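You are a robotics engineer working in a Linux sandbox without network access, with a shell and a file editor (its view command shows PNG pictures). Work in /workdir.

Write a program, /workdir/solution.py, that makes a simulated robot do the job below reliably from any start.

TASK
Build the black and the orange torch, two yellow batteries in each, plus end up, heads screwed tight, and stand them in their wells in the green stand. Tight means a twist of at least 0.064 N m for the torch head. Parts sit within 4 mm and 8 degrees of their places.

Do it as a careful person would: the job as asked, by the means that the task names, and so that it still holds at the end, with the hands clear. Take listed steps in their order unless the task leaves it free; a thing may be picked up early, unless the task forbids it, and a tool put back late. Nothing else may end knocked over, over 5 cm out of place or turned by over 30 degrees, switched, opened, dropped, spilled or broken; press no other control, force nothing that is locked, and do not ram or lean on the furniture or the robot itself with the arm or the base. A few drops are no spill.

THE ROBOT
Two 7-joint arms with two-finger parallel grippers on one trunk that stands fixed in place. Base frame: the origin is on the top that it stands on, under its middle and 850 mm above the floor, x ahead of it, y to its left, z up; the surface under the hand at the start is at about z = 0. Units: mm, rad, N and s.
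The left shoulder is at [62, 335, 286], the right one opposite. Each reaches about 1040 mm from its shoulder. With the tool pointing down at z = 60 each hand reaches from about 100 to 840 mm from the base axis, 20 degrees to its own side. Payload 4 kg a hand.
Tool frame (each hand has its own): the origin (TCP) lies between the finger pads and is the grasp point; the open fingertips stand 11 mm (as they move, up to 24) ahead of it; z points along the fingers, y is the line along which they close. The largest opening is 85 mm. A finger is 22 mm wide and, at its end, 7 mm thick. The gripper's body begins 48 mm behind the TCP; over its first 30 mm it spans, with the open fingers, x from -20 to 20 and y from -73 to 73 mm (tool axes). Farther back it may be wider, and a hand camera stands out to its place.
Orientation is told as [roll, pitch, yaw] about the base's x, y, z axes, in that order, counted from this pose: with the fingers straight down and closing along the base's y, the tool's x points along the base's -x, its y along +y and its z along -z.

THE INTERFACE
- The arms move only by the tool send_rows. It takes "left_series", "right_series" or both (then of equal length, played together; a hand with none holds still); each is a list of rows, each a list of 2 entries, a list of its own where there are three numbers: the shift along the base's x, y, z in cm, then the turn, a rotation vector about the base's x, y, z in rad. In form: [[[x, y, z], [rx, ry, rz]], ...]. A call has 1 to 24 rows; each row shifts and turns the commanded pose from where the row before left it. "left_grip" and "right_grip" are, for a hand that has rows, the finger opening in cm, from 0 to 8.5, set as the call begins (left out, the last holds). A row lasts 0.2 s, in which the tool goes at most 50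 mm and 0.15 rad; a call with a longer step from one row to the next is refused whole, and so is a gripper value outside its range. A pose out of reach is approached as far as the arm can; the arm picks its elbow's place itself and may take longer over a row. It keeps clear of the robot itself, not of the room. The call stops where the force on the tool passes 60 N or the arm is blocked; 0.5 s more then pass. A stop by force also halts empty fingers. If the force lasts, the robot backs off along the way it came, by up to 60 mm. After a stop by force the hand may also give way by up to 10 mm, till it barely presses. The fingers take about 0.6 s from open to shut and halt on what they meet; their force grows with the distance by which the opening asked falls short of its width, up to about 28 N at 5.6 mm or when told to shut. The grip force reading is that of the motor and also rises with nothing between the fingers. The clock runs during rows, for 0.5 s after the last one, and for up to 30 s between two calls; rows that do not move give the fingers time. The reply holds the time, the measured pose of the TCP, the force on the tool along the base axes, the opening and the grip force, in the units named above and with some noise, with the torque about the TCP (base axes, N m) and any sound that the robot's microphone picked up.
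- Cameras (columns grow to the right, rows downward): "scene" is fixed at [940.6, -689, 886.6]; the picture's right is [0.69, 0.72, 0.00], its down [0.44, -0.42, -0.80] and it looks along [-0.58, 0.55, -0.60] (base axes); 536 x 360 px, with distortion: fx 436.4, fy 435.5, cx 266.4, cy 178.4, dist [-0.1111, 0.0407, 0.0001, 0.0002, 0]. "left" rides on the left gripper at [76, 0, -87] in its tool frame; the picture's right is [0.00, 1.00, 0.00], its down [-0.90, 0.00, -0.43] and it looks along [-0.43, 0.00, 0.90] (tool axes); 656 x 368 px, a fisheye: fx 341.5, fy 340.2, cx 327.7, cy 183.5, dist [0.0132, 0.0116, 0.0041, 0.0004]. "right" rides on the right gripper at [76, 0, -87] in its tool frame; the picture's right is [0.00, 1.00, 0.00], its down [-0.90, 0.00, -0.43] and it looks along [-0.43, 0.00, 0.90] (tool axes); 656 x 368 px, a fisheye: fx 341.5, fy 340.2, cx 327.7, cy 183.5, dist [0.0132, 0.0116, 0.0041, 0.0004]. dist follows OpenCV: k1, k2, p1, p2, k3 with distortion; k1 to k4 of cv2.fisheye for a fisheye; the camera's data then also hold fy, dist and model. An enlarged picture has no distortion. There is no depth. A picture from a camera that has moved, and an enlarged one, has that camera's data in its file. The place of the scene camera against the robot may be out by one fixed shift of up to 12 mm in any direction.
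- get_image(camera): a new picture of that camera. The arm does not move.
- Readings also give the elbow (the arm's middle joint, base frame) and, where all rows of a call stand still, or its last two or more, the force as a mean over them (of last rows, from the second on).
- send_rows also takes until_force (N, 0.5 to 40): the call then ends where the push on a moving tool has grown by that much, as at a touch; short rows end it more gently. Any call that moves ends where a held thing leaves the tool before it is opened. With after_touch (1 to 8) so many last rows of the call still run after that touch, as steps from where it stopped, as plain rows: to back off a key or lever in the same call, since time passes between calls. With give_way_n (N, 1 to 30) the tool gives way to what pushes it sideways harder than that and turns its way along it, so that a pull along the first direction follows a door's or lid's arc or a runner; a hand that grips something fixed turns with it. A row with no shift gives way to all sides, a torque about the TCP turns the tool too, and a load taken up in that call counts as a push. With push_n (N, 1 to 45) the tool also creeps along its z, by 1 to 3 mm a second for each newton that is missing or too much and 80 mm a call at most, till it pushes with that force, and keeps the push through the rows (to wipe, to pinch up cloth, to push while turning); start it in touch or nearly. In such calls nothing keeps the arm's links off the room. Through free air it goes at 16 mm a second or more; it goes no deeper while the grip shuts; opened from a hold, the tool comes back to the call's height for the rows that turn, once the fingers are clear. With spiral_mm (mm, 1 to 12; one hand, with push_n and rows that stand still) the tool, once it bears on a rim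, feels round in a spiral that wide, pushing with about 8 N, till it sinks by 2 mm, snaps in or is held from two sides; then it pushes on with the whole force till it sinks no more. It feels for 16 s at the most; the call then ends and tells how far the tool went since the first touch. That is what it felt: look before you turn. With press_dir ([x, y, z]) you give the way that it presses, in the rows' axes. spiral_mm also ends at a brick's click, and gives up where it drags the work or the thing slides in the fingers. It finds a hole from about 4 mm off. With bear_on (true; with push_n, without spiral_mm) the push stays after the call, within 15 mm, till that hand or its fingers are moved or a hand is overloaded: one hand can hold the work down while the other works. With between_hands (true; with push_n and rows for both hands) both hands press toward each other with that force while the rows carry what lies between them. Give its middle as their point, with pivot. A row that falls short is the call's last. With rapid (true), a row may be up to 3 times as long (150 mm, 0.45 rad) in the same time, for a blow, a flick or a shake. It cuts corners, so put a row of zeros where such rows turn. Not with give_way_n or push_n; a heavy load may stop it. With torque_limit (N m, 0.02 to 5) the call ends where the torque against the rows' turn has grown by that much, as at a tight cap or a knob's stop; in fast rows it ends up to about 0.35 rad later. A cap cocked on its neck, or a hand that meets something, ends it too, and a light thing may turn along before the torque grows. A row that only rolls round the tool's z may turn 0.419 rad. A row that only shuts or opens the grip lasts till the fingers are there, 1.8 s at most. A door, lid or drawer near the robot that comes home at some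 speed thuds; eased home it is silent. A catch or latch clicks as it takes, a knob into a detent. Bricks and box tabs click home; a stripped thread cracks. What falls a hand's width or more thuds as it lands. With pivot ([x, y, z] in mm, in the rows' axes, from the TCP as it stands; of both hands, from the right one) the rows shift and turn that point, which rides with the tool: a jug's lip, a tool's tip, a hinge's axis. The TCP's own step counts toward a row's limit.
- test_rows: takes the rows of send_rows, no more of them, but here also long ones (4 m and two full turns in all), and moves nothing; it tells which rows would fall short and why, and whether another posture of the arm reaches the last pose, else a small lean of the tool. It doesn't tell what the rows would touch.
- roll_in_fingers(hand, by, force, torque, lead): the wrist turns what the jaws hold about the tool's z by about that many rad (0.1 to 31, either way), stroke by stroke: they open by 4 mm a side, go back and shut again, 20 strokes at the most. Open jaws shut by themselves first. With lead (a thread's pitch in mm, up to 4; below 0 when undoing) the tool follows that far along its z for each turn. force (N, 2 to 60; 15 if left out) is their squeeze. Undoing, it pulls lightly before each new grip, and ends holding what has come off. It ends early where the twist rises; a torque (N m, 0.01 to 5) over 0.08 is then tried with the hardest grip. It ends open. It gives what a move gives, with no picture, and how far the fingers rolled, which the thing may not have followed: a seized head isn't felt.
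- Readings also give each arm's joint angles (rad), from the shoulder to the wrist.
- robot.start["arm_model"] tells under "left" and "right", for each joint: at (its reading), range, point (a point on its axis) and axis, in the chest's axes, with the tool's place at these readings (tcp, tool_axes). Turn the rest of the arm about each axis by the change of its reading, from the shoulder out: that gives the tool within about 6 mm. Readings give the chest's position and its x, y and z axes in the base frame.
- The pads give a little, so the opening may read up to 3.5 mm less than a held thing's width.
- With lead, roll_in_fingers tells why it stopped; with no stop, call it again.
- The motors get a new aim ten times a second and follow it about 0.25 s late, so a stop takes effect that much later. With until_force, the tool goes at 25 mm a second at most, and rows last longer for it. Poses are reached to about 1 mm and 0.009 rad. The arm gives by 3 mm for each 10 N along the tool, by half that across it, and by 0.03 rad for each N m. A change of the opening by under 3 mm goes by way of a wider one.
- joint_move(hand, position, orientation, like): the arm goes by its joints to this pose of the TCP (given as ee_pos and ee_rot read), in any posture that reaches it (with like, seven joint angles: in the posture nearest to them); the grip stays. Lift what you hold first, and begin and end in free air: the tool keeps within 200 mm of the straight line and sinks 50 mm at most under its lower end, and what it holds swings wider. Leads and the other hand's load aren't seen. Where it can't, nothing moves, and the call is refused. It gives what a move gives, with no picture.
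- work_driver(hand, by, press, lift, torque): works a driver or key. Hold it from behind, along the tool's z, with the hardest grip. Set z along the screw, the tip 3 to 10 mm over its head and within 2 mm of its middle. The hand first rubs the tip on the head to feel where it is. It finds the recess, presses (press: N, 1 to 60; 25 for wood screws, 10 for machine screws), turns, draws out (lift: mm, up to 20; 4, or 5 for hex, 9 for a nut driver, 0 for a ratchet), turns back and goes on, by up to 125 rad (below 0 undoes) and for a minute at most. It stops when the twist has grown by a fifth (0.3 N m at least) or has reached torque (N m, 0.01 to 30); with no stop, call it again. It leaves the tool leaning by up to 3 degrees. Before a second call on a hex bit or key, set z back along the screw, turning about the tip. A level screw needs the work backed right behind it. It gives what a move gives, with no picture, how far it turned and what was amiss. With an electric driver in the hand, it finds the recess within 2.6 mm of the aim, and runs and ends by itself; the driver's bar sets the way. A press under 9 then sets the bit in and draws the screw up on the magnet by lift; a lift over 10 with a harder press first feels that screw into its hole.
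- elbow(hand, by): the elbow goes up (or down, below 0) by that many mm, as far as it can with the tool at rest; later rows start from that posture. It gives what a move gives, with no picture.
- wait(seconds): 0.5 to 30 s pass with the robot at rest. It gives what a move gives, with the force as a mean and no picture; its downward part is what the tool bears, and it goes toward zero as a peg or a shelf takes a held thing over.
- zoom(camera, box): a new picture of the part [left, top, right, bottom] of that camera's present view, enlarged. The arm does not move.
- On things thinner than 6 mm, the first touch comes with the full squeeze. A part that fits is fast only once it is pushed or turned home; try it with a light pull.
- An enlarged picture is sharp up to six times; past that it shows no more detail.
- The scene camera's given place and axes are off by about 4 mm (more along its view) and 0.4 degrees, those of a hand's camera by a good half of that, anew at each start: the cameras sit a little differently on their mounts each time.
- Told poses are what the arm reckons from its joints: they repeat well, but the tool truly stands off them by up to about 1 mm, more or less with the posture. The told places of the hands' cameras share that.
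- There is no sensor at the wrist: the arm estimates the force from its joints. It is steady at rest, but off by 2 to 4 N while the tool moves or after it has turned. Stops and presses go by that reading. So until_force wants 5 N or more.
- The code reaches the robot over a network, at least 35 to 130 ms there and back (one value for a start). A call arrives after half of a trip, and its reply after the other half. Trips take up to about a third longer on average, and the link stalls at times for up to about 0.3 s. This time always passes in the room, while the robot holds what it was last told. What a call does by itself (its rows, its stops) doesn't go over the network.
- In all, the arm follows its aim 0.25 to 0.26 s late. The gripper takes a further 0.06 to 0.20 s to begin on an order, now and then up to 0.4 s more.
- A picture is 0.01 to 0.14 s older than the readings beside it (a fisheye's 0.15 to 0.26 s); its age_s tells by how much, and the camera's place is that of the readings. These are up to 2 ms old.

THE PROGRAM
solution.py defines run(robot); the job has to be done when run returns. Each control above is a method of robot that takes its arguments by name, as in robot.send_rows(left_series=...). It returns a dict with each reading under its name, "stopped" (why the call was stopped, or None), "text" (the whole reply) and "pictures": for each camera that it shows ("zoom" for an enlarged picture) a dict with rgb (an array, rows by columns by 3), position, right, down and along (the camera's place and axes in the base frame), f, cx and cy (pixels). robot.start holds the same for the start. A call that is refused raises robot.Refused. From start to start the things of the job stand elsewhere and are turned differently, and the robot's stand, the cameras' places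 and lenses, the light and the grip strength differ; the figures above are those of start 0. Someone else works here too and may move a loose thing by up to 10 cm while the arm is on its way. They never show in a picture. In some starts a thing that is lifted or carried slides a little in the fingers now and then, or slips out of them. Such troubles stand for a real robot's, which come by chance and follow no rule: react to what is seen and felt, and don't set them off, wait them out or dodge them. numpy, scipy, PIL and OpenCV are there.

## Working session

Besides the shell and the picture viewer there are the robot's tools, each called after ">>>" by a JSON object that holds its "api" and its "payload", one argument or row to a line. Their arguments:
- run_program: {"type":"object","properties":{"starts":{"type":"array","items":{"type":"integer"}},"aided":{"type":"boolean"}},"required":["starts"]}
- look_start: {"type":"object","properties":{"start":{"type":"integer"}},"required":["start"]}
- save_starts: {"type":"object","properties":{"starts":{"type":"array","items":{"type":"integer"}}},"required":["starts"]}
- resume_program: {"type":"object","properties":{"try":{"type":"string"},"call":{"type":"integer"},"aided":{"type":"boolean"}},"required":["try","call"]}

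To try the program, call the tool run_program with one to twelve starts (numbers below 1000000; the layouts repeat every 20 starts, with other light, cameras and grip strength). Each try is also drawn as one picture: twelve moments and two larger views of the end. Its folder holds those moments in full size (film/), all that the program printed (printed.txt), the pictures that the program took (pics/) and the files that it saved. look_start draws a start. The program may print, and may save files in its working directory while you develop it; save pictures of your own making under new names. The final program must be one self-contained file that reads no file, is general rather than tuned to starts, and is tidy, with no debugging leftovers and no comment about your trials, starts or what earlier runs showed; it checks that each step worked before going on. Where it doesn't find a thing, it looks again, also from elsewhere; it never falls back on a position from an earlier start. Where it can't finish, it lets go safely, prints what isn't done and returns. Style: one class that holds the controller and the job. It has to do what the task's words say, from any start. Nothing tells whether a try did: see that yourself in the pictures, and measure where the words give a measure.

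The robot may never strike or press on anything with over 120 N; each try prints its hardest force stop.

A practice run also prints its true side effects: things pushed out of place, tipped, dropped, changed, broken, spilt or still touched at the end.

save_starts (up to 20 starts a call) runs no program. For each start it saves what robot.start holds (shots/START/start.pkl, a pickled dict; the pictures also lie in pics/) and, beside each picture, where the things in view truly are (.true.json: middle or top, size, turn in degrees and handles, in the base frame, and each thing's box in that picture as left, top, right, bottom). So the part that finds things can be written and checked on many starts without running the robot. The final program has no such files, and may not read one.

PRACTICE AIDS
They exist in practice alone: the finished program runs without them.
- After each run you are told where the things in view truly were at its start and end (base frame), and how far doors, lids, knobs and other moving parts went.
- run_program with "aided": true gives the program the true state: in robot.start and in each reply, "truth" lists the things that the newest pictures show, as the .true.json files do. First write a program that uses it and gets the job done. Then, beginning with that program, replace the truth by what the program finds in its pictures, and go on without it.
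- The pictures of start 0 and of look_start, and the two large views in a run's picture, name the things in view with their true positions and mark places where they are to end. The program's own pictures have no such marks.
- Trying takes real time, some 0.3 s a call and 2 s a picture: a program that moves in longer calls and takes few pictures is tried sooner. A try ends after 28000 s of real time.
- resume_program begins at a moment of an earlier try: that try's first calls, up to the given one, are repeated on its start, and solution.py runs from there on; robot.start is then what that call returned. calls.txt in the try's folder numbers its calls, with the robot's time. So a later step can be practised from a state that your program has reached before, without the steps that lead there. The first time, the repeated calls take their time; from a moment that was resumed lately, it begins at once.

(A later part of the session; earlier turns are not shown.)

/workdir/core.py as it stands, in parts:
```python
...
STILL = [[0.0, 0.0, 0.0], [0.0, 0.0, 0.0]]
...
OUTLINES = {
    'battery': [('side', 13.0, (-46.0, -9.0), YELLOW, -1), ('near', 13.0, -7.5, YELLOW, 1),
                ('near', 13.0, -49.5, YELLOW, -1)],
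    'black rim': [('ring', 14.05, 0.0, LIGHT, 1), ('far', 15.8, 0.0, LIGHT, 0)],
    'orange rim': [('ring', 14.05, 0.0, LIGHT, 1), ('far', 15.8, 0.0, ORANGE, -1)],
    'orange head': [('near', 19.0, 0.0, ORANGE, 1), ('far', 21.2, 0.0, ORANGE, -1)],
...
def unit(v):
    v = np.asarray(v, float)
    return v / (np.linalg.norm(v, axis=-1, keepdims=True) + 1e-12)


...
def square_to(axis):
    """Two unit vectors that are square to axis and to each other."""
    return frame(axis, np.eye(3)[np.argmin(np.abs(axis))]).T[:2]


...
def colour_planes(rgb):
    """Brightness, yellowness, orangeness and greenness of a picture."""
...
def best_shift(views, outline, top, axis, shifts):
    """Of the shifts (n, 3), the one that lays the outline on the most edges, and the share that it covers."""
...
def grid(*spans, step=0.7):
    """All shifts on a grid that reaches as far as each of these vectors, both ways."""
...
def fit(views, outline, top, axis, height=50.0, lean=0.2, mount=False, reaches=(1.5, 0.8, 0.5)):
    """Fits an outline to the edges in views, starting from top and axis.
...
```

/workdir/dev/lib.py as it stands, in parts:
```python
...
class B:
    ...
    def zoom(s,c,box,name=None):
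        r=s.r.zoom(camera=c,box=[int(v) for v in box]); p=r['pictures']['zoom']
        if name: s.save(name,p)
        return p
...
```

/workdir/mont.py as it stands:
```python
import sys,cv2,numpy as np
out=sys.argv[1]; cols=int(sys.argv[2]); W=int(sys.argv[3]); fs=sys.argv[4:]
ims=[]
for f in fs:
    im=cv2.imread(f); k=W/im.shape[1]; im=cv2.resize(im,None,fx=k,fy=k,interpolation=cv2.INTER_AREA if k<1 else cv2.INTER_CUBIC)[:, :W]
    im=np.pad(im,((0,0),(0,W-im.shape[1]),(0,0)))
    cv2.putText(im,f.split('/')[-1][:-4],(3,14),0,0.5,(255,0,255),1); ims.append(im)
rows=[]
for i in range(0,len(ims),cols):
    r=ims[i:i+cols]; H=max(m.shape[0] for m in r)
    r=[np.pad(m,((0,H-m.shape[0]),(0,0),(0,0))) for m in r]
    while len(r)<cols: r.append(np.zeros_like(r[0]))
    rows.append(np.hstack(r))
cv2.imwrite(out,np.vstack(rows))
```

```bash
cd /workdir && sed -n 322,345p core.py; tail -30 runs/007_start20/printed.txt; tail -8 runs/007_start20/calls.txt; ls runs/007_start20 runs/007_start20/film
```

```text
    def spheres(self):
        first, last = self.radius * 0.7, self.length - self.radius * 0.7
        levels = np.linspace(first, max(first, last), int(self.length / self.radius) + 1)
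        return np.column_stack([self.top - np.outer(levels, self.axis), np.full(len(levels), self.radius * 1.08)])


@dataclass
class Hold:
    """How a part sits in a hand: its top and axis in the tool frame."""
    part: Part
    top: np.ndarray
    axis: np.ndarray

    def spheres(self):
        return replace(self.part, top=self.top, axis=self.axis).spheres()

    def tool_poses(self, top, axis, first, count=24):
        """Tool poses all round the axis that bring the part to top and axis; at the first, y is square to `first`."""
        local = frame(self.axis, np.cross([0.0, 1.0, 0.0], self.axis))
        turns = turn(np.outer(np.arange(count) * 2 * np.pi / count, axis))
        axes = turns @ frame(axis, first) @ local.T
        return top - axes @ self.top, axes

#73 send r t100.8 n2 p[322.4, 178.2, 95.7] F[-4.2, 0.7, -1.5] M[-0.37, -0.59, 0.26] w65.1 g0.1  
#74 send r t101.6 n1 p[323.2, 177.1, 95.5] F[-3.3, 0.8, -1.7] M[-0.32, -0.5, 0.27] w65.1 g0.1  
#75 send r t102.6 n1 p[322.7, 177.3, 96.2] F[-3.5, 0.3, -2.9] M[-0.15, -0.5, 0.25] w65.1 g0.1  
#76 send r t103.6 n2 p[322.3, 177.2, 62.0] F[-3.6, -0.3, -1.6] M[0.0, -0.52, 0.45] w65.1 g0.0  
#77 send r t105.3 n1 p[322.8, 177.5, 64.4] F[-2.5, 1.0, 0.2] M[-0.2, -0.45, 0.34] w42.9 g27.0 {'right_grip': 0.0} 
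#78 send r t106.7 n4 p[322.5, 176.8, 164.7] F[-4.5, 0.5, -3.6] M[-0.13, -0.69, 0.35] w42.9 g26.9  
1.9743879704310814 3.2362715732021456 6.563389665096054 1.65877860350916 3.050501962251512
#80 send r t111.9 n22 p[309.9, -30.9, 329.8] F[-2.6, 0.1, -3.3] M[0.81, -0.03, -0.75] w42.9 g26.9  
#82 send l t113.1 n1 p[380.1, 520.9, 330.3] F[0.5, 0.9, 1.1] M[0.02, 0.26, 0.05] w64.8 g0.0 {'left_grip': 6.5} 
#83 send l t118.0 n21 p[339.9, 140.5, 330.8] F[2.2, 1.5, 1.9] M[0.28, 0.19, -0.26] w64.8 g0.0  
#84 send l t119.4 n4 p[309.4, 54.2, 329.4] F[2.5, 1.8, 1.1] M[0.13, 0.02, -0.25] w64.8 g0.1  
look h_d [310.04  -3.36 328.41] [-0.0051  0.9999 -0.0114] 0.98 0.97
#86 send l t120.4 n1 p[310.2, 26.5, 327.8] F[1.3, 1.6, 1.1] M[0.13, -0.04, -0.06] w64.8 g0.1  
#87 send l t121.3 n1 p[310.0, 26.5, 328.2] F[1.9, 0.6, 2.0] M[0.27, -0.08, -0.14] w64.8 g0.0  
#88 send l t122.2 n2 p[310.8, -3.9, 328.3] F[2.7, 1.7, 1.4] M[0.1, 0.0, -0.41] w64.8 g0.0  
#89 send l t124.2 n1 p[310.0, -3.6, 328.2] F[1.0, 1.9, 2.8] M[0.34, 0.05, -0.11] w42.9 g27.1 {'left_grip': 0.0} 
#92 send r t125.7 n1 p[309.8, -31.0, 329.4] F[-2.8, -0.2, -0.6] M[0.42, -0.01, -0.73] w65.5 g0.1 {'right_grip': 6.5} 
#93 send r t126.9 n3 p[309.3, -100.8, 329.7] F[-2.0, 2.3, -1.6] M[0.48, -0.04, -0.67] w65.5 g0.1  
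#94 send r t131.3 n19 p[300.7, -430.3, 300.0] F[-5.1, 2.7, -2.7] M[-0.52, -0.62, 0.29] w65.5 g0.0  
#95 send l t136.9 n24 p[345.1, 217.1, 323.1] F[0.7, -0.1, 0.2] M[-0.04, 0.1, 0.2] w42.9 g25.9  
#96 send l t138.5 n5 p[349.8, 251.5, 322.5] F[-0.4, -1.0, 0.2] M[0.24, -0.04, 0.01] w42.9 g25.7  
look h_f [349.74 251.47 322.92] [ 0.0709 -0.1072  0.9917] 0.9 0.93
in hand [ 0.03 -0.09 -0.41] [ 0.01  -0.001 -1.   ]
#98 send l t139.9 n3 p[345.1, 259.9, 259.1] F[0.2, -0.5, 0.7] M[0.08, 0.08, -0.02] w42.9 g25.9  
#100 send l t142.2 n12 p[345.6, 260.6, 251.4] F[0.6, 0.3, 2.0] M[-0.02, 0.12, 0.11] w42.9 g26.4 {'until_force': 6} stopped in row 8 (left hand): the force on the tool changed by as much as was asked; the commanded pose now lies on the row's line, as far along as the tool got
    >> ["stopped in row 8 (left hand): the force on the tool changed by as much as was asked; the commanded pose now lies on the row's line, as far along as the tool got"]
stopped in row 8 (left hand): the force on the tool changed by as much as was asked; the commanded pose now lies on the row's line, as far along as the tool got
height 29.786322137355775
#102 wait l t144.0 n0 p[345.6, 260.6, 251.4] F[0.6, -0.2, 2.7] M[-0.03, 0.11, 0.12] w42.9 g26.0 {'seconds': 1} 
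#102 wait r t144.0 n0 p[300.6, -430.2, 299.8] F[-3.8, 1.4, -2.7] M[-0.3, -0.49, 0.21] w65.5 g0.0 {'seconds': 1} 
95 136.9 s send_rows
96 138.5 s send_rows
97 138.7 s zoom
98 139.9 s send_rows
99 140.0 s zoom
100 142.2 s send_rows
101 142.3 s zoom
102 144.0 s wait
runs/007_start20:
b0_f.pkl
b0_f.png
b1_a.pkl
b1_a.png
b1_c.pkl
b1_c.png
b1_f.pkl
b1_f.png
b2_a.pkl
b2_a.png
b2_c.pkl
b2_c.png
b2_f.pkl
b2_f.png
cal_left_0.pkl
cal_left_0.png
cal_left_1.pkl
cal_left_1.png
cal_left_2.pkl
cal_left_2.png
cal_left_3.pkl
cal_left_3.png
cal_left_4.pkl
cal_left_4.png
cal_right_0.pkl
cal_right_0.png
cal_right_1.pkl
cal_right_1.png
cal_right_2.pkl
cal_right_2.png
cal_right_3.pkl
cal_right_3.png
cal_right_4.pkl
cal_right_4.png
calls.txt
film
film.png
h_a.pkl
h_a.png
h_b.pkl
h_b.png
h_c.pkl
h_c.png
h_d.pkl
h_d.png
h_e.pkl
h_e.png
h_f.pkl
h_f.png
h_g.pkl
h_g.png
h_h.pkl
h_h.png
h_scene.pkl
h_scene.png
pics
printed.txt
solution.py

runs/007_start20/film:
00_0s.png
01_14s.png
02_29s.png
03_48s.png
04_58s.png
05_69s.png
06_81s.png
07_93s.png
08_105s.png
09_124s.png
10_131s.png
11_144s.png
```

```bash
cd /workdir && cat > dev/e6.py <<'EOF'
def run(robot):
    print(list(robot.start.keys()), list(robot.start.get('pictures',{}).keys()))
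    st=robot.start
    def show(tag,r):
        print(tag,r['clock'],r['left_ee_pos'],r['left_ee_rot'],'F',r['left_wrist_force'],'M',r['left_moment'],'w',r['left_grip_width'],r['left_grasp_force'],'stopped:',r['stopped'])
        print('   ',[x for x in r['text'].split('\n') if not x.startswith(('clock','left_','right_','chest','left joints allow','right joints allow'))])
        print('   ',{k:v for k,v in r.items() if not k.startswith(('clock','left_','right_','chest','text','pictures','truth','stopped'))})
        rim=np.array([342.4,264.0,222.4]); ax=unit([0.072,-0.118,0.990]); d=np.array(r['left_ee_pos'])-rim; print('    height',d@ax,'side',(d-ax*(d@ax)).round(2))
    def pic(tag):
        r=robot.zoom(camera='left',box=[220,120,436,336]); cv2.imwrite(tag+'.png',r['pictures']['zoom']['rgb'][...,::-1])
        for t in r.get('truth',[]):
            if 'black' in str(t): print('    T',t)
    show('wait',robot.wait(seconds=1))
    show('spiral',robot.send_rows(left_series=[STILL]*3,push_n=10,spiral_mm=3)); pic('a')
    for i in range(3):
        show('roll',robot.roll_in_fingers(hand='left',by=6.3,force=20,torque=0.1,lead=2.5)); pic('b%d'%i)
EOF
cat core.py dev/e6.py > solution.py
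```

```text
(no output)
```

>>> {"api": "resume_program", "payload": {
  "try": "runs/007_start20",
  "call": 102,
  "aided": true
}}

```text
start 20: the program ran to its end; ended at 205 s after 9 calls; force stops 0; side effects: none; picture: runs/008_start20/film.png
truly, at the start (base frame, mm): torch barrel middle [338.0, 270.0, 162.0], turned -81.0 degrees; long life battery middle [493.0, 229.0, 25.0], turned -31.0 degrees; long life battery middle [284.0, -174.0, 25.0], turned -2.0 degrees; torch barrel middle [287.0, -124.0, 61.0], turned -67.0 degrees; long life battery middle [71.0, -133.0, 25.0], turned 52.0 degrees; long life battery middle [157.0, 161.0, 25.0], turned 106.0 degrees; torch head middle [323.0, 177.0, 51.0], turned -90.0 degrees; torch head middle [207.0, -97.0, 15.0], turned -87.0 degrees; black torch switch middle [320.0, 265.0, 181.0], slid to -0.0 (shut 0.0, open 7.0); torch head middle [500.0, -308.0, 135.0], turned -82.0 degrees; torch head middle [500.0, -373.0, 135.0], turned -102.0 degrees; blue torch switch middle [481.0, -310.0, 87.0], slid to 0.0 (shut 0.0, open 7.0); optical fibre middle [372.0, 274.0, 97.0]; optical fibre middle [350.0, 48.0, 60.0]; torch middle [499.0, -308.0, 69.0], turned -82.0 degrees; red torch switch middle [481.0, -369.0, 87.0], slid to 0.0 (shut 0.0, open 7.0)
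truly, at the end (base frame, mm): torch barrel middle [338.0, 269.0, 162.0], turned -91.0 degrees; long life battery middle [337.0, 271.0, 142.0], turned -51.0 degrees; long life battery middle [284.0, -174.0, 25.0], turned -2.0 degrees; torch barrel middle [287.0, -124.0, 61.0], turned -67.0 degrees; long life battery middle [341.0, 265.0, 192.0], turned 163.0 degrees; long life battery middle [157.0, 161.0, 25.0], turned 106.0 degrees; torch head middle [343.0, 262.0, 228.0], turned 36.0 degrees; torch head middle [207.0, -97.0, 15.0], turned -87.0 degrees; black torch switch middle [320.0, 267.0, 181.0], slid to -0.0 (shut 0.0, open 7.0); optical fibre middle [372.0, 274.0, 97.0]; optical fibre middle [309.0, 309.0, 106.0]; sprung fixture plate middle [324.0, 245.0, 57.0], slid to -0.0 (shut 0.0, open 4.0); torch head middle [500.0, -438.0, 135.0], turned -87.0 degrees; torch head middle [500.0, -373.0, 135.0], turned -102.0 degrees; limit switch roller lever middle [293.0, 115.0, 26.0], turned to -0.0 degrees (shut 0.0, open 9.0); tester contact slider middle [230.0, -477.0, 40.0], slid to 30.0 (shut 0.0, open 30.0)
truly, parts that move: black torch switch slides from 0 (shut) to 7 (open) mm: -0 at the start, -0 to -0 on the way, -0 at the end; blue torch switch slides from 0 (shut) to 7 (open) mm: 0 at the start, 0 to 0 on the way, 0 at the end; red torch switch slides from 0 (shut) to 7 (open) mm: 0 at the start, 0 to 0 on the way, 0 at the end; sprung fixture plate slides from 0 (shut) to 4 (open) mm: -0 at the start, -0 to 0.8 on the way, -0 at the end; limit switch roller lever turns from 0 (shut) to 9 (open) degrees: -0 at the start, -0 to 1.2 on the way, -0 at the end; tester contact slider slides from 0 (shut) to 30 (open) mm: 30 at the start, 30 to 30 on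 the way, 30 at the end; green torch switch slides from 0 (shut) to 7 (open) mm: 0 at the start, 0 to 0 on the way, 0 at the end
.2, 4.6] M [0.08, 0.06, 0.11] w 42.9 26.2 stopped: stopped in row 3 (left hand): it sank and bears again, or is held from two sides; the commanded pose is now the measured one
    ['the left tool went since the first touch: [-2.2, -0.9, -7.0]', 'heard: click, click', 'stopped in row 3 (left hand): it sank and bears again, or is held from two sides; the commanded pose is now the measured one']
    {"left joints allow a turn about the tool's z of": [6.283, -0.873], 'the left tool went since the first touch': [-2.2, -0.9, -7.0], 'heard': 'click, click'}
    height 22.01011773305333 side [-0.39 -1.9  -0.2 ]
    T {'name': 'black torch switch', 'centre': [319.0, 265.0, 180.0], 'handles': [[318.0, 265.0, 180.0]], 'moves': 'slides', 'axis': [0.07, -0.12, 0.99], 'now': -0.0, 'shut_open': [0.0, 7.0]}
roll 180.3 [344.2, 260.0, 242.0] [0.08, -0.127, 1.554] F [-0.8, 0.8, -1.1] M [0.01, -0.08, 0.2] w 63.3 0.1 stopped: the twist at the wrist rose to the torque asked for
    ['fingers rolled: 5.637', 'strokes: 4', 'stopped: the twist at the wrist rose to the torque asked for']
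    {'fingers rolled': 5.637, 'strokes': 4}
    height 20.01352692648521 side [ 0.36 -1.64 -0.22]
    T {'name': 'black torch switch', 'centre': [320.0, 267.0, 181.0], 'handles': [[318.0, 267.0, 182.0]], 'moves': 'slides', 'axis': [0.07, -0.12, 0.99], 'now': -0.0, 'shut_open': [0.0, 7.0]}
roll 192.4 [344.2, 260.1, 241.9] [0.094, -0.12, 1.437] F [0.5, -0.4, 0.1] M [-0.03, 0.11, 0.14] w 63.3 0.1 stopped: the twist at the wrist rose to the torque asked for
    ['fingers rolled: 0.035', 'strokes: 2', 'stopped: the twist at the wrist rose to the torque asked for']
    {'fingers rolled': 0.035, 'strokes': 2}
    height 19.90268302360529 side [ 0.37 -1.55 -0.21]
    T {'name': 'black torch switch', 'centre': [320.0, 267.0, 182.0], 'handles': [[318.0, 267.0, 182.0]], 'moves': 'slides', 'axis': [0.07, -0.12, 0.99], 'now': 0.0, 'shut_open': [0.0, 7.0]}
roll 204.4 [344.1, 259.5, 242.0] [0.1, -0.112, 1.353] F [-0.6, -0.1, -0.3] M [0.06, -0.1, 0.11] w 62.5 0.0 stopped: the twist at the wrist rose to the torque asked for
    ['fingers rolled: 0.052', 'strokes: 2', 'stopped: the twist at the wrist rose to the torque asked for']
    {'fingers rolled': 0.052, 'strokes': 2}
    height 20.06534745147781 side [ 0.25 -2.13 -0.27]
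    T {'name': 'black torch switch', 'centre': [320.0, 267.0, 181.0], 'handles': [[318.0, 267.0, 182.0]], 'moves': 'slides', 'axis': [0.07, -0.12, 0.99], 'now': -0.0, 'shut_open': [0.0, 7.0]}
```

```bash
cd /workdir && cat runs/008_start20/printed.txt | head -12; python3 mont.py v/m.png 4 400 runs/008_start20/a.png runs/008_start20/b0.png runs/008_start20/b1.png runs/008_start20/b2.png
```

```text
['stopped', 'text', 'clock', 'left_ee_pos', 'left_ee_rot', 'left_wrist_force', 'left_mean force', 'left_moment', 'left_grip_width', 'left_grasp_force', 'left_joint angles', 'left_elbow', 'right_ee_pos', 'right_ee_rot', 'right_wrist_force', 'right_mean force', 'right_moment', 'right_grip_width', 'right_grasp_force', 'right_joint angles', 'right_elbow', 'chest position', 'chest axes', 'truth', 'pictures', 'arm_model'] []
wait 145.6 [345.4, 260.6, 251.2] [-0.065, 0.133, -1.511] F [0.2, 0.2, 2.6] M [-0.09, 0.05, 0.14] w 42.9 26.7 stopped: None
    []
    {}
    height 29.14074201958315 side [ 0.9   0.04 -0.06]
spiral 150.3 [343.6, 259.5, 244.0] [-0.066, 0.133, -1.517] F [0.2, -0.2, 4.6] M [0.08, 0.06, 0.11] w 42.9 26.2 stopped: stopped in row 3 (left hand): it sank and bears again, or is held from two sides; the commanded pose is now the measured one
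    ['the left tool went since the first touch: [-2.2, -0.9, -7.0]', 'heard: click, click', 'stopped in row 3 (left hand): it sank and bears again, or is held from two sides; the commanded pose is now the measured one']
    {"left joints allow a turn about the tool's z of": [6.283, -0.873], 'the left tool went since the first touch': [-2.2, -0.9, -7.0], 'heard': 'click, click'}
    height 22.01011773305333 side [-0.39 -1.9  -0.2 ]
    T {'name': 'black torch switch', 'centre': [319.0, 265.0, 180.0], 'handles': [[318.0, 265.0, 180.0]], 'moves': 'slides', 'axis': [0.07, -0.12, 0.99], 'now': -0.0, 'shut_open': [0.0, 7.0]}
roll 180.3 [344.2, 260.0, 242.0] [0.08, -0.127, 1.554] F [-0.8, 0.8, -1.1] M [0.01, -0.08, 0.2] w 63.3 0.1 stopped: the twist at the wrist rose to the torque asked for
    ['fingers rolled: 5.637', 'strokes: 4', 'stopped: the twist at the wrist rose to the torque asked for']
```

View /workdir/v/m.png

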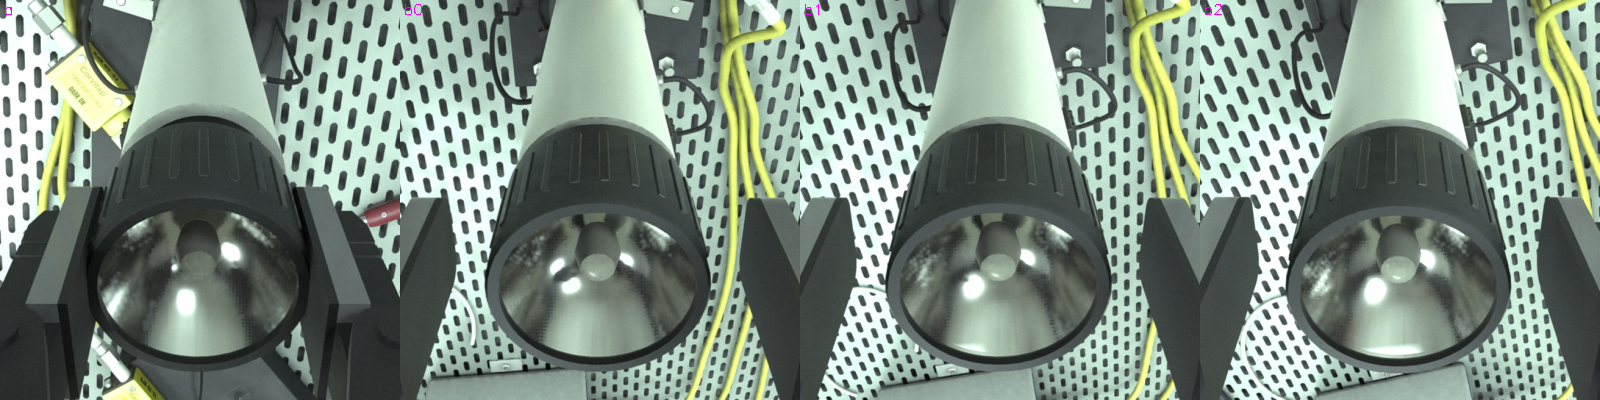

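View /workdir/runs/008_start20/film.png

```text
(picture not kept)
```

```bash
cd /workdir
cat > dev/e7.py <<'EOF'
def run(robot):
    rim=np.array([342.4,264.0,222.4]); ax=unit([0.072,-0.118,0.990])
    def show(tag,r):
        d=np.array(r['left_ee_pos'])-rim
        print(tag,r['clock'],'h %.2f'%(d@ax),(d-ax*(d@ax)).round(2),'F',r['left_wrist_force'],r.get('left_mean force'),'M',r['left_moment'],'w',r['left_grip_width'],r['stopped'] or '',r.get('heard',''),r.get('fingers rolled',''))
    def step(v,**k): return robot.send_rows(left_series=[[list(np.array(v)/10),[0,0,0]],STILL,STILL],**k)
    show('up',step(ax*2))
    show('side',step([-1.0,-0.6,0]))
    for i in range(16):
        r=step(-ax*0.8); show('d',r)
        if r['left_wrist_force'][2]>12: break
    r=robot.zoom(camera='left',box=[220,120,436,336]); cv2.imwrite('a.png',r['pictures']['zoom']['rgb'][...,::-1])
EOF
cat core.py dev/e7.py > solution.py
```

```text
(no output)
```

>>> {"api": "resume_program", "payload": {
  "try": "runs/007_start20",
  "call": 102,
  "aided": true
}}

```text
start 20: the program ran to its end; ended at 162 s after 16 calls; force stops 0; side effects: barrel/cap is still touched; picture: runs/009_start20/film.png
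truly, at the start (base frame, mm): torch barrel middle [338.0, 270.0, 162.0], turned -81.0 degrees; long life battery middle [493.0, 229.0, 25.0], turned -31.0 degrees; long life battery middle [284.0, -174.0, 25.0], turned -2.0 degrees; torch barrel middle [287.0, -124.0, 61.0], turned -67.0 degrees; long life battery middle [71.0, -133.0, 25.0], turned 52.0 degrees; long life battery middle [157.0, 161.0, 25.0], turned 106.0 degrees; torch head middle [323.0, 177.0, 51.0], turned -90.0 degrees; torch head middle [207.0, -97.0, 15.0], turned -87.0 degrees; black torch switch middle [320.0, 265.0, 181.0], slid to -0.0 (shut 0.0, open 7.0); torch head middle [500.0, -308.0, 135.0], turned -82.0 degrees; torch head middle [500.0, -373.0, 135.0], turned -102.0 degrees; blue torch switch middle [481.0, -310.0, 87.0], slid to 0.0 (shut 0.0, open 7.0); optical fibre middle [372.0, 274.0, 97.0]; optical fibre middle [350.0, 48.0, 60.0]; torch middle [499.0, -308.0, 69.0], turned -82.0 degrees; red torch switch middle [481.0, -369.0, 87.0], slid to 0.0 (shut 0.0, open 7.0)
truly, at the end (base frame, mm): torch barrel middle [338.0, 270.0, 158.0], turned -81.0 degrees; long life battery middle [284.0, -174.0, 25.0], turned -2.0 degrees; torch barrel middle [287.0, -124.0, 61.0], turned -67.0 degrees; long life battery middle [157.0, 161.0, 25.0], turned 106.0 degrees; torch head middle [344.0, 262.0, 233.0], turned 46.0 degrees; torch head middle [207.0, -97.0, 15.0], turned -87.0 degrees; optical fibre middle [372.0, 274.0, 93.0]; optical fibre middle [309.0, 309.0, 102.0]; sprung fixture plate middle [324.0, 245.0, 53.0], slid to 3.8 (shut 0.0, open 4.0); torch head middle [500.0, -438.0, 135.0], turned -87.0 degrees; torch head middle [500.0, -373.0, 135.0], turned -102.0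 degrees; tester contact slider middle [230.0, -477.0, 40.0], slid to 30.0 (shut 0.0, open 30.0); green torch switch middle [481.0, -439.0, 87.0], slid to 0.0 (shut 0.0, open 7.0); optical fibre middle [350.0, 48.0, 60.0]; banana plug middle [448.0, 159.0, 6.0], turned -62.0 degrees; torch head middle [500.0, -308.0, 135.0], turned -82.0 degrees
truly, parts that move: black torch switch slides from 0 (shut) to 7 (open) mm: -0 at the start, -0 to -0 on the way, -0 at the end; blue torch switch slides from 0 (shut) to 7 (open) mm: 0 at the start, 0 to 0 on the way, 0 at the end; red torch switch slides from 0 (shut) to 7 (open) mm: 0 at the start, 0 to 0 on the way, 0 at the end; sprung fixture plate slides from 0 (shut) to 4 (open) mm: -0 at the start, -0 to 3.8 on the way, 3.8 at the end; tester contact slider slides from 0 (shut) to 30 (open) mm: 30 at the start, 30 to 30 on the way, 30 at the end; green torch switch slides from 0 (shut) to 7 (open) mm: 0 at the start, 0 to 0 on the way, 0 at the end
up 145.2 h 30.52 [ 0.6   0.1  -0.03] F [-0.6, 1.2, -0.7] [-0.44, 1.0, -0.36] M [-0.08, -0.12, 0.11] w 42.5   
side 146.4 h 30.50 [-0.2  -0.2  -0.01] F [-0.2, 0.8, 0.3] [-0.19, 1.05, 0.37] M [-0.09, -0.1, 0.11] w 42.5   
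d 147.6 h 29.30 [-0.21 -0.24 -0.01] F [-0.6, 0.7, 0.2] [-0.41, 0.6, 0.31] M [-0.1, -0.2, 0.14] w 42.5   
d 148.8 h 29.22 [-0.   -0.35 -0.04] F [-0.8, 0.2, 2.0] [-0.89, 0.48, 1.84] M [-0.03, -0.24, 0.1] w 42.5   
d 150.0 h 29.13 [ 0.   -0.46 -0.06] F [-0.7, 0.3, 2.2] [-0.76, 0.29, 2.25] M [-0.07, -0.24, 0.1] w 42.5   
d 151.2 h 28.63 [-0.36 -0.72 -0.06] F [1.4, -0.1, 3.3] [1.27, -0.21, 3.14] M [-0.04, -0.14, 0.14] w 42.5   
d 152.4 h 28.26 [ 0.16 -0.66 -0.09] F [1.4, -0.8, 4.3] [0.97, -0.41, 4.45] M [0.01, 0.04, 0.17] w 42.5   
d 153.6 h 27.72 [-0.1  -0.53 -0.06] F [1.0, 0.2, 6.3] [0.96, 0.18, 6.39] M [-0.09, -0.1, 0.17] w 42.5   
d 154.8 h 27.83 [-0.1  -0.61 -0.07] F [1.1, 0.2, 6.6] [1.16, 0.24, 6.45] M [-0.1, -0.08, 0.17] w 42.5   
d 156.0 h 27.54 [-0.18 -0.75 -0.08] F [1.4, -0.3, 7.4] [1.51, -0.17, 7.48] M [0.01, -0.05, 0.2] w 42.5   
d 157.2 h 26.78 [ 0.27 -0.84 -0.12] F [0.4, -0.1, 8.0] [0.2, -0.11, 8.31] M [-0.02, 0.05, 0.16] w 42.5  click 
d 158.4 h 26.40 [ 0.3  -1.08 -0.15] F [-0.1, 1.3, 9.7] [-0.14, 0.7, 9.25] M [-0.04, -0.14, 0.18] w 42.5   
d 159.6 h 26.27 [ 0.21 -0.9  -0.12] F [0.0, -0.6, 9.4] [-0.08, -0.69, 9.52] M [-0.12, -0.29, 0.13] w 42.5   
d 160.8 h 25.49 [ 0.26 -1.09 -0.15] F [1.0, -1.1, 10.8] [1.14, -1.26, 10.77] M [-0.03, -0.15, 0.1] w 42.5   
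d 162.1 h 25.10 [ 0.29 -1.14 -0.16] F [0.6, -1.0, 12.7] [0.58, -0.95, 12.34] M [-0.08, -0.2, 0.11] w 42.5
```

```bash
cd /workdir && grep -n "cal \|look\|in hand" runs/007_start20/printed.txt; cat > dev/t1.py <<'EOF'
import sys,pickle; sys.path.insert(0,'.')
from core import *
np.set_printoptions(suppress=True,precision=3)
rim=np.array([342.4,264.0,222.4]); ax=unit([0.072,-0.118,0.990])
for n in ['b0_f','b1_f','b2_f','b1_c','b2_c','h_f','h_g']:
    v=pickle.load(open(f'runs/007_start20/{n}.pkl','rb')); v['planes']=colour_planes(v['rgb'])
    sh,sc=best_shift([v],OUTLINES['black rim'],rim,ax,grid(*(5*square_to(ax))))
    t,a,s,_=fit([v],OUTLINES['black rim'],rim+sh,ax,height=.1,lean=.001)
    print(n,t,sc,s,v['tcp'])
EOF
python3 dev/t1.py; cd runs/007_start20; python3 ../../mont.py ../../v/m.png 4 400 b0_f.png b2_f.png h_g.png h_h.png
```

```text
8:cal right [ 288.24 -123.24  121.86] [-0.0061 -0.0044  1.    ] 0.8185185185185185 [ 2.0402e+00  4.5800e-01 -1.3064e+00  1.3500e-02 -4.7000e-03 -1.0000e-04] [ 76.74020521   1.03076812 -87.70540371]
16:cal left [342.43 263.99 222.37] [ 0.0717 -0.1183  0.9904] 0.9185185185185185 [-9.3410e-01 -1.9360e-01  1.4441e+00 -3.0000e-03  4.8000e-03 -1.0000e-03] [ 76.66598917  -0.13843814 -84.25586045]
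20:look b1_a [492.6  230.01  49.96] [-1.e-04  2.e-04  1.e+00] 0.79 0.74
29:look b1_c [349.43 252.69 322.04] [ 0.0711 -0.0891  0.9935] 0.93 0.99
30:in hand [ 0.87 -0.05 -0.54] [ 0.03   0.002 -1.   ]
42:look b2_a [  72.27 -133.48   49.97] [ 2.e-04 -1.e-04  1.e+00] 0.73 0.73
51:look b2_c [349.04 254.81 318.93] [ 0.0676 -0.0911  0.9935] 0.76 1.0
52:in hand [ 1.82 -0.16  2.63] [ 0.029 -0.003 -1.   ]
74:look h_a [322.64 177.15  66.3 ] [-0.  0.  1.] 0.92 0.75
86:look h_d [310.04  -3.36 328.41] [-0.0051  0.9999 -0.0114] 0.98 0.97
96:look h_f [349.74 251.47 322.92] [ 0.0709 -0.1072  0.9917] 0.9 0.93
97:in hand [ 0.03 -0.09 -0.41] [ 0.01  -0.001 -1.   ]
b0_f [342.872 264.36  222.434] 0.920313949042575 0.7870370370370371 [352.4 185.4 292.8]
b1_f [343.428 262.975 222.229] 0.8551151546895585 0.7962962962962963 [352.4 184.4 290. ]
b2_f [343.526 263.778 222.317] 0.8650036234104275 0.8333333333333334 [352.6 182.6 292.9]
b1_c [342.595 264.107 222.396] 0.794742518742885 0.7159090909090909 [349.5 251.9 321.4]
b2_c [343.247 263.437 222.272] 0.6075992524912475 0.6593406593406593 [349.5 252.7 321.3]
h_f [342.998 263.183 222.259] 0.7159464162549288 0.7368421052631579 [349.8 251.5 322.5]
h_g [337.387 258.877 222.155] 0.23184011427374798 0.28703703703703703 [345.1 259.9 259.1]
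```

View /workdir/v/m.png

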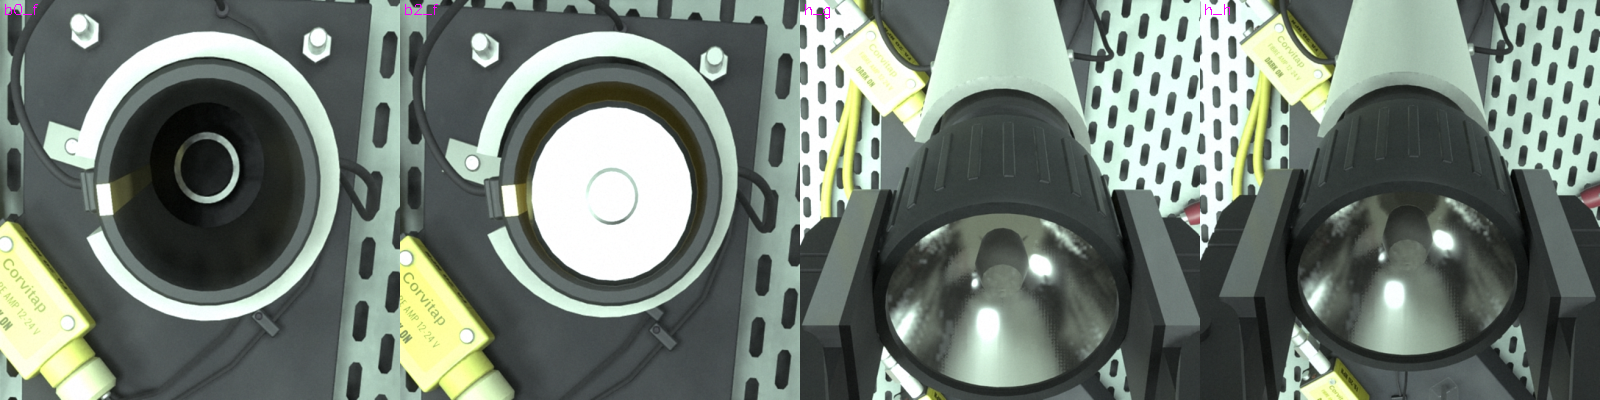

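```bash
cd /workdir && cat > dev/e8.py <<'EOF'
def run(robot):
    rim=np.array([342.4,264.0,222.4]); ax=unit([0.072,-0.118,0.990])
    def show(tag,r):
        d=np.array(r['left_ee_pos'])-rim
        print(tag,r['clock'],'h %.2f'%(d@ax),(d-ax*(d@ax)).round(2),r['left_ee_rot'],'F',r['left_wrist_force'],'M',r['left_moment'],'w',r['left_grip_width'],r['stopped'] or '',r.get('heard',''),r.get('fingers rolled',''),r.get('strokes',''),r.get('the left tool went since the first touch',''))
    def tr():
        r=robot.get_image(camera='scene')
        print('     ',[(t['name'],t.get('centre'),t.get('turn',t.get('yaw')) ) if 0 else t for t in r['truth'] if t['name'] in('torch head','torch barrel') and t['centre'][1]>240])
    show('spiral',robot.send_rows(left_series=[STILL]*3,push_n=4,spiral_mm=3)); tr()
    for q in (0.04,0.07,0.1,0.15,0.2,0.3,0.45,0.7,1.0):
        show('roll %g'%q,robot.roll_in_fingers(hand='left',by=9,force=20,torque=q,lead=2.5)); tr()
EOF
cat core.py dev/e8.py > solution.py
```

```text
(no output)
```

>>> {"api": "resume_program", "payload": {
  "try": "runs/007_start20",
  "call": 102,
  "aided": true
}}

```text
start 20: the program ran to its end; ended at 281 s after 20 calls; force stops 0; side effects: none; picture: runs/010_start20/film.png
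truly, at the start (base frame, mm): torch barrel middle [338.0, 270.0, 162.0], turned -81.0 degrees; long life battery middle [493.0, 229.0, 25.0], turned -31.0 degrees; long life battery middle [284.0, -174.0, 25.0], turned -2.0 degrees; torch barrel middle [287.0, -124.0, 61.0], turned -67.0 degrees; long life battery middle [71.0, -133.0, 25.0], turned 52.0 degrees; long life battery middle [157.0, 161.0, 25.0], turned 106.0 degrees; torch head middle [323.0, 177.0, 51.0], turned -90.0 degrees; torch head middle [207.0, -97.0, 15.0], turned -87.0 degrees; black torch switch middle [320.0, 265.0, 181.0], slid to -0.0 (shut 0.0, open 7.0); torch head middle [500.0, -308.0, 135.0], turned -82.0 degrees; torch head middle [500.0, -373.0, 135.0], turned -102.0 degrees; blue torch switch middle [481.0, -310.0, 87.0], slid to 0.0 (shut 0.0, open 7.0); optical fibre middle [372.0, 274.0, 97.0]; optical fibre middle [350.0, 48.0, 60.0]; torch middle [499.0, -308.0, 69.0], turned -82.0 degrees; red torch switch middle [481.0, -369.0, 87.0], slid to 0.0 (shut 0.0, open 7.0)
truly, at the end (base frame, mm): torch barrel middle [338.0, 270.0, 162.0], turned -89.0 degrees; long life battery middle [284.0, -174.0, 25.0], turned -2.0 degrees; torch barrel middle [287.0, -124.0, 61.0], turned -67.0 degrees; long life battery middle [157.0, 161.0, 25.0], turned 106.0 degrees; torch head middle [344.0, 262.0, 228.0], turned 37.0 degrees; torch head middle [207.0, -97.0, 15.0], turned -87.0 degrees; optical fibre middle [372.0, 274.0, 97.0]; optical fibre middle [309.0, 309.0, 106.0]; sprung fixture plate middle [324.0, 245.0, 57.0], slid to -0.0 (shut 0.0, open 4.0); torch head middle [500.0, -438.0, 135.0], turned -87.0 degrees; torch head middle [500.0, -373.0, 135.0], turned -102.0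 degrees; tester contact slider middle [230.0, -477.0, 40.0], slid to 30.0 (shut 0.0, open 30.0); optical fibre middle [350.0, 48.0, 60.0]; banana plug middle [448.0, 159.0, 6.0], turned -62.0 degrees; green torch switch middle [481.0, -439.0, 87.0], slid to 0.0 (shut 0.0, open 7.0); torch head middle [500.0, -308.0, 135.0], turned -82.0 degrees
truly, parts that move: black torch switch slides from 0 (shut) to 7 (open) mm: -0 at the start, -0 to -0 on the way, -0 at the end; blue torch switch slides from 0 (shut) to 7 (open) mm: 0 at the start, 0 to 0 on the way, 0 at the end; red torch switch slides from 0 (shut) to 7 (open) mm: 0 at the start, 0 to 0 on the way, 0 at the end; sprung fixture plate slides from 0 (shut) to 4 (open) mm: -0 at the start, -0 to -0 on the way, -0 at the end; tester contact slider slides from 0 (shut) to 30 (open) mm: 30 at the start, 30 to 30 on the way, 30 at the end; green torch switch slides from 0 (shut) to 7 (open) mm: 0 at the start, 0 to 0 on the way, 0 at the end
 'tilt': 8, 'foot_top_z': [99.0, 226.0]}, {'name': 'torch head', 'centre': [343.0, 262.0, 228.0], 'size': [43.0, 43.0, 30.0], 'yaw': 36.0, 'tilt': 8, 'foot_top_z': [210.0, 246.0]}]
roll 0.2 228.2 h 20.04 [ 0.76 -2.43 -0.35] [0.115, -0.108, 1.246] F [-0.8, 0.3, -0.5] M [-0.04, -0.03, 0.13] w 62.9 the twist at the wrist rose to the torque asked for  0.035 2 
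      [{'name': 'torch barrel', 'centre': [338.0, 270.0, 162.0], 'size': [33.0, 34.0, 122.0], 'yaw': -89.0, 'tilt': 8, 'foot_top_z': [99.0, 226.0]}, {'name': 'torch head', 'centre': [343.0, 262.0, 228.0], 'size': [43.0, 43.0, 30.0], 'yaw': 37.0, 'tilt': 8, 'foot_top_z': [209.0, 246.0]}]
roll 0.3 240.4 h 20.41 [ 0.23 -2.49 -0.31] [0.131, -0.087, 1.094] F [-0.8, 0.0, -0.2] M [0.14, -0.2, 0.05] w 63.6 the twist at the wrist rose to the torque asked for  0.035 2 
      [{'name': 'torch barrel', 'centre': [338.0, 269.0, 162.0], 'size': [33.0, 34.0, 122.0], 'yaw': -89.0, 'tilt': 8, 'foot_top_z': [99.0, 226.0]}, {'name': 'torch head', 'centre': [343.0, 262.0, 228.0], 'size': [43.0, 43.0, 30.0], 'yaw': 37.0, 'tilt': 8, 'foot_top_z': [209.0, 246.0]}]
roll 0.45 252.6 h 20.03 [-0.34 -3.04 -0.34] [0.138, -0.063, 0.93] F [0.5, -0.1, -0.3] M [0.01, -0.04, 0.18] w 63.3 the twist at the wrist rose to the torque asked for  0.035 2 
      [{'name': 'torch barrel', 'centre': [338.0, 270.0, 162.0], 'size': [33.0, 34.0, 122.0], 'yaw': -89.0, 'tilt': 8, 'foot_top_z': [99.0, 226.0]}, {'name': 'torch head', 'centre': [343.0, 262.0, 228.0], 'size': [43.0, 43.0, 30.0], 'yaw': 38.0, 'tilt': 8, 'foot_top_z': [210.0, 246.0]}]
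roll 0.7 264.9 h 19.94 [-1.44 -2.95 -0.25] [0.145, -0.029, 0.715] F [0.1, 0.3, -0.7] M [-0.05, 0.09, 0.0] w 62.5 the twist at the wrist rose to the torque asked for  0.14 2 
      [{'name': 'torch barrel', 'centre': [338.0, 270.0, 162.0], 'size': [33.0, 34.0, 122.0], 'yaw': -89.0, 'tilt': 8, 'foot_top_z': [99.0, 226.0]}, {'name': 'torch head', 'centre': [343.0, 262.0, 228.0], 'size': [43.0, 43.0, 30.0], 'yaw': 37.0, 'tilt': 8, 'foot_top_z': [209.0, 246.0]}]
roll 1 281.1 h 20.73 [ 0.91 -1.35 -0.23] [0.133, -0.017, 0.66] F [-0.2, -1.9, -2.3] M [0.29, 0.02, 0.11] w 63.6 the twist at the wrist rose to the torque asked for  0.716 2 
      [{'name': 'torch barrel', 'centre': [338.0, 270.0, 162.0], 'size': [33.0, 34.0, 122.0], 'yaw': -89.0, 'tilt': 8, 'foot_top_z': [99.0, 226.0]}, {'name': 'torch head', 'centre': [344.0, 262.0, 228.0], 'size': [43.0, 43.0, 30.0], 'yaw': 37.0, 'tilt': 8, 'foot_top_z': [209.0, 246.0]}]
```

```bash
cd /workdir && cut -c1-600 runs/010_start20/printed.txt
```

```text
spiral 148.6 h 22.55 [ 0.48 -0.84 -0.13] [-0.066, 0.139, -1.511] F [-0.7, -0.8, 1.8] M [-0.05, -0.11, 0.23] w 42.5 stopped in row 3 (left hand): it sank and bears again, or is held from two sides; the commanded pose is now the measured one    [-1.1, 0.1, -6.7]
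      [{'name': 'torch barrel', 'centre': [338.0, 271.0, 162.0], 'size': [33.0, 34.0, 122.0], 'yaw': -81.0, 'tilt': 8, 'foot_top_z': [99.0, 226.0]}, {'name': 'torch head', 'centre': [343.0, 263.0, 231.0], 'size': [43.0, 43.0, 30.0], 'yaw': 46.0, 'tilt': 8, 'foot_top_z': [212.0, 249.0]}]
roll 0.04 179.7 h 20.15 [ 0.75 -1.72 -0.26] [0.033, -0.152, 1.84] F [-0.9, 1.3, 0.1] M [-0.16, -0.01, 0.29] w 63.3 the twist at the wrist rose to the torque asked for  5.637 4 
      [{'name': 'torch barrel', 'centre': [339.0, 270.0, 162.0], 'size': [33.0, 34.0, 122.0], 'yaw': -87.0, 'tilt': 8, 'foot_top_z': [99.0, 226.0]}, {'name': 'torch head', 'centre': [344.0, 262.0, 228.0], 'size': [43.0, 43.0, 30.0], 'yaw': 57.0, 'tilt': 8, 'foot_top_z': [209.0, 247.0]}]
roll 0.07 191.8 h 20.28 [ 1.24 -1.61 -0.28] [0.063, -0.141, 1.652] F [0.0, 0.0, -0.3] M [0.04, -0.07, 0.03] w 63.6 the twist at the wrist rose to the torque asked for  0.035 2 
      [{'name': 'torch barrel', 'centre': [338.0, 270.0, 162.0], 'size': [33.0, 34.0, 122.0], 'yaw': -88.0, 'tilt': 8, 'foot_top_z': [99.0, 226.0]}, {'name': 'torch head', 'centre': [344.0, 262.0, 228.0], 'size': [43.0, 43.0, 30.0], 'yaw': 45.0, 'tilt': 8, 'foot_top_z': [209.0, 246.0]}]
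roll 0.1 204.1 h 20.26 [ 0.64 -1.81 -0.26] [0.082, -0.133, 1.48] F [-0.8, -0.2, -0.4] M [0.14, -0.15, 0.0] w 63.3 the twist at the wrist rose to the torque asked for  0.035 2 
      [{'name': 'torch barrel', 'centre': [338.0, 270.0, 162.0], 'size': [33.0, 34.0, 122.0], 'yaw': -90.0, 'tilt': 8, 'foot_top_z': [99.0, 226.0]}, {'name': 'torch head', 'centre': [343.0, 262.0, 228.0], 'size': [43.0, 43.0, 30.0], 'yaw': 36.0, 'tilt': 8, 'foot_top_z': [210.0, 246.0]}]
roll 0.15 216.1 h 20.22 [ 0.44 -1.61 -0.22] [0.101, -0.121, 1.354] F [-0.3, -0.2, -0.4] M [0.18, 0.0, 0.08] w 63.3 the twist at the wrist rose to the torque asked for  0.035 2 
      [{'name': 'torch barrel', 'centre': [338.0, 269.0, 162.0], 'size': [33.0, 34.0, 122.0], 'yaw': -90.0, 'tilt': 8, 'foot_top_z': [99.0, 226.0]}, {'name': 'torch head', 'centre': [343.0, 262.0, 228.0], 'size': [43.0, 43.0, 30.0], 'yaw': 36.0, 'tilt': 8, 'foot_top_z': [210.0, 246.0]}]
roll 0.2 228.2 h 20.04 [ 0.76 -2.43 -0.35] [0.115, -0.108, 1.246] F [-0.8, 0.3, -0.5] M [-0.04, -0.03, 0.13] w 62.9 the twist at the wrist rose to the torque asked for  0.035 2 
      [{'name': 'torch barrel', 'centre': [338.0, 270.0, 162.0], 'size': [33.0, 34.0, 122.0], 'yaw': -89.0, 'tilt': 8, 'foot_top_z': [99.0, 226.0]}, {'name': 'torch head', 'centre': [343.0, 262.0, 228.0], 'size': [43.0, 43.0, 30.0], 'yaw': 37.0, 'tilt': 8, 'foot_top_z': [209.0, 246.0]}]
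roll 0.3 240.4 h 20.41 [ 0.23 -2.49 -0.31] [0.131, -0.087, 1.094] F [-0.8, 0.0, -0.2] M [0.14, -0.2, 0.05] w 63.6 the twist at the wrist rose to the torque asked for  0.035 2 
      [{'name': 'torch barrel', 'centre': [338.0, 269.0, 162.0], 'size': [33.0, 34.0, 122.0], 'yaw': -89.0, 'tilt': 8, 'foot_top_z': [99.0, 226.0]}, {'name': 'torch head', 'centre': [343.0, 262.0, 228.0], 'size': [43.0, 43.0, 30.0], 'yaw': 37.0, 'tilt': 8, 'foot_top_z': [209.0, 246.0]}]
roll 0.45 252.6 h 20.03 [-0.34 -3.04 -0.34] [0.138, -0.063, 0.93] F [0.5, -0.1, -0.3] M [0.01, -0.04, 0.18] w 63.3 the twist at the wrist rose to the torque asked for  0.035 2 
      [{'name': 'torch barrel', 'centre': [338.0, 270.0, 162.0], 'size': [33.0, 34.0, 122.0], 'yaw': -89.0, 'tilt': 8, 'foot_top_z': [99.0, 226.0]}, {'name': 'torch head', 'centre': [343.0, 262.0, 228.0], 'size': [43.0, 43.0, 30.0], 'yaw': 38.0, 'tilt': 8, 'foot_top_z': [210.0, 246.0]}]
roll 0.7 264.9 h 19.94 [-1.44 -2.95 -0.25] [0.145, -0.029, 0.715] F [0.1, 0.3, -0.7] M [-0.05, 0.09, 0.0] w 62.5 the twist at the wrist rose to the torque asked for  0.14 2 
      [{'name': 'torch barrel', 'centre': [338.0, 270.0, 162.0], 'size': [33.0, 34.0, 122.0], 'yaw': -89.0, 'tilt': 8, 'foot_top_z': [99.0, 226.0]}, {'name': 'torch head', 'centre': [343.0, 262.0, 228.0], 'size': [43.0, 43.0, 30.0], 'yaw': 37.0, 'tilt': 8, 'foot_top_z': [209.0, 246.0]}]
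roll 1 281.1 h 20.73 [ 0.91 -1.35 -0.23] [0.133, -0.017, 0.66] F [-0.2, -1.9, -2.3] M [0.29, 0.02, 0.11] w 63.6 the twist at the wrist rose to the torque asked for  0.716 2 
      [{'name': 'torch barrel', 'centre': [338.0, 270.0, 162.0], 'size': [33.0, 34.0, 122.0], 'yaw': -89.0, 'tilt': 8, 'foot_top_z': [99.0, 226.0]}, {'name': 'torch head', 'centre': [344.0, 262.0, 228.0], 'size': [43.0, 43.0, 30.0], 'yaw': 37.0, 'tilt': 8, 'foot_top_z': [209.0, 246.0]}]
```

```bash
cd /workdir
ls shots/3 shots/3/pics; cat dev/ortho.py tl.py; python3 mont.py v/m.png 3 656 shots/{3,9,14}/pics/*left.png shots/{3,9,14}/pics/*right.png runs/007_start20/{h_a,b1_a,cal_right_0}.png
```

```text
shots/3:
pics
start.pkl

shots/3/pics:
000_left.json
000_left.png
000_left.true.json
000_right.json
000_right.png
000_right.true.json
000_scene.json
000_scene.png
000_scene.true.json
exec(open('dev/lib.py').read())
import json
def truth(s):
    seen={}
    for c in ['scene','left','right']:
        for t in json.load(open(f'shots/{s}/pics/000_{c}.true.json'))['things']:
            seen[(t['name'],tuple(t.get('centre',[])))]=t
    return list(seen.values())
def offset(s):
    t=[t for t in truth(s) if t['name']=='torch barrel' and t['tilt']>3][0]
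    return np.array([round((t['centre'][0]-338)/50)*50,round((t['centre'][1]-270)/50)*50,0.])
ST=[pickle.load(open(f'shots/{s}/start.pkl','rb')) for s in range(20)]
if __name__=='__main__':
    print([tuple(offset(s)[:2].astype(int).tolist()) for s in range(20)])
    xs=np.arange(760,-200,-1.); ys=np.arange(800,-800,-1.); Y,X=np.meshgrid(ys,xs)
    out=[]
    for s in [2,5,6,8,9,12,16,18,19,1,10]:
        pic=ST[s]['pictures']['scene']; P=np.stack([X,Y,0*X+20],-1).reshape(-1,3)+offset(s)
        uv=project(pic,P).reshape(len(xs),len(ys),2).astype(np.float32)
        im=cv2.remap(pic['rgb'],uv[...,0],uv[...,1],cv2.INTER_CUBIC).astype(np.float32)
        im[(uv[...,0]<0)|(uv[...,0]>535)|(uv[...,1]<0)|(uv[...,1]>359)]=np.nan; out.append(im)
    m=np.nan_to_num(np.nanpercentile(np.array(out),35,axis=0) if 0 else np.nanmedian(np.array(out),0)).astype(np.uint8)[...,::-1].copy()
    for x in range(-100,800,100): cv2.line(m,(0,760-x),(1600,760-x),(255,0,255),1); cv2.putText(m,str(x),(2,757-x),0,.5,(0,0,255),1)
    for y in range(-700,800,100): cv2.line(m,(800-y,0),(800-y,960),(255,0,255),1); cv2.putText(m,str(y),(802-y,14),0,.5,(0,0,255),1)
    cv2.imwrite('v/a.png',m)
import json,glob
names=set()
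for s in range(20):
    seen={}
    for c in ['scene','left','right']:
        for t in json.load(open(f'shots/{s}/pics/000_{c}.true.json'))['things']:
            seen[(t['name'],tuple(t.get('centre',[])))]=t
            names.add(t['name'])
    o=[]
    for k,t in sorted(seen.items()):
        if k[0] in('long life battery','torch barrel') or (k[0]=='torch head' and k[1][2]<100):
            o.append(f"{k[0].split()[-1][:3]}({int(k[1][0])},{int(k[1][1])}){'' if t['tilt']==0 else 't%d'%t['tilt']}")
    import pickle
    st=pickle.load(open(f'shots/{s}/start.pkl','rb'))
    print(s,' '.join(o), 'L',st['left_ee_pos'],'R',st['right_ee_pos'], st['pictures']['scene']['position'])
print(names)
```

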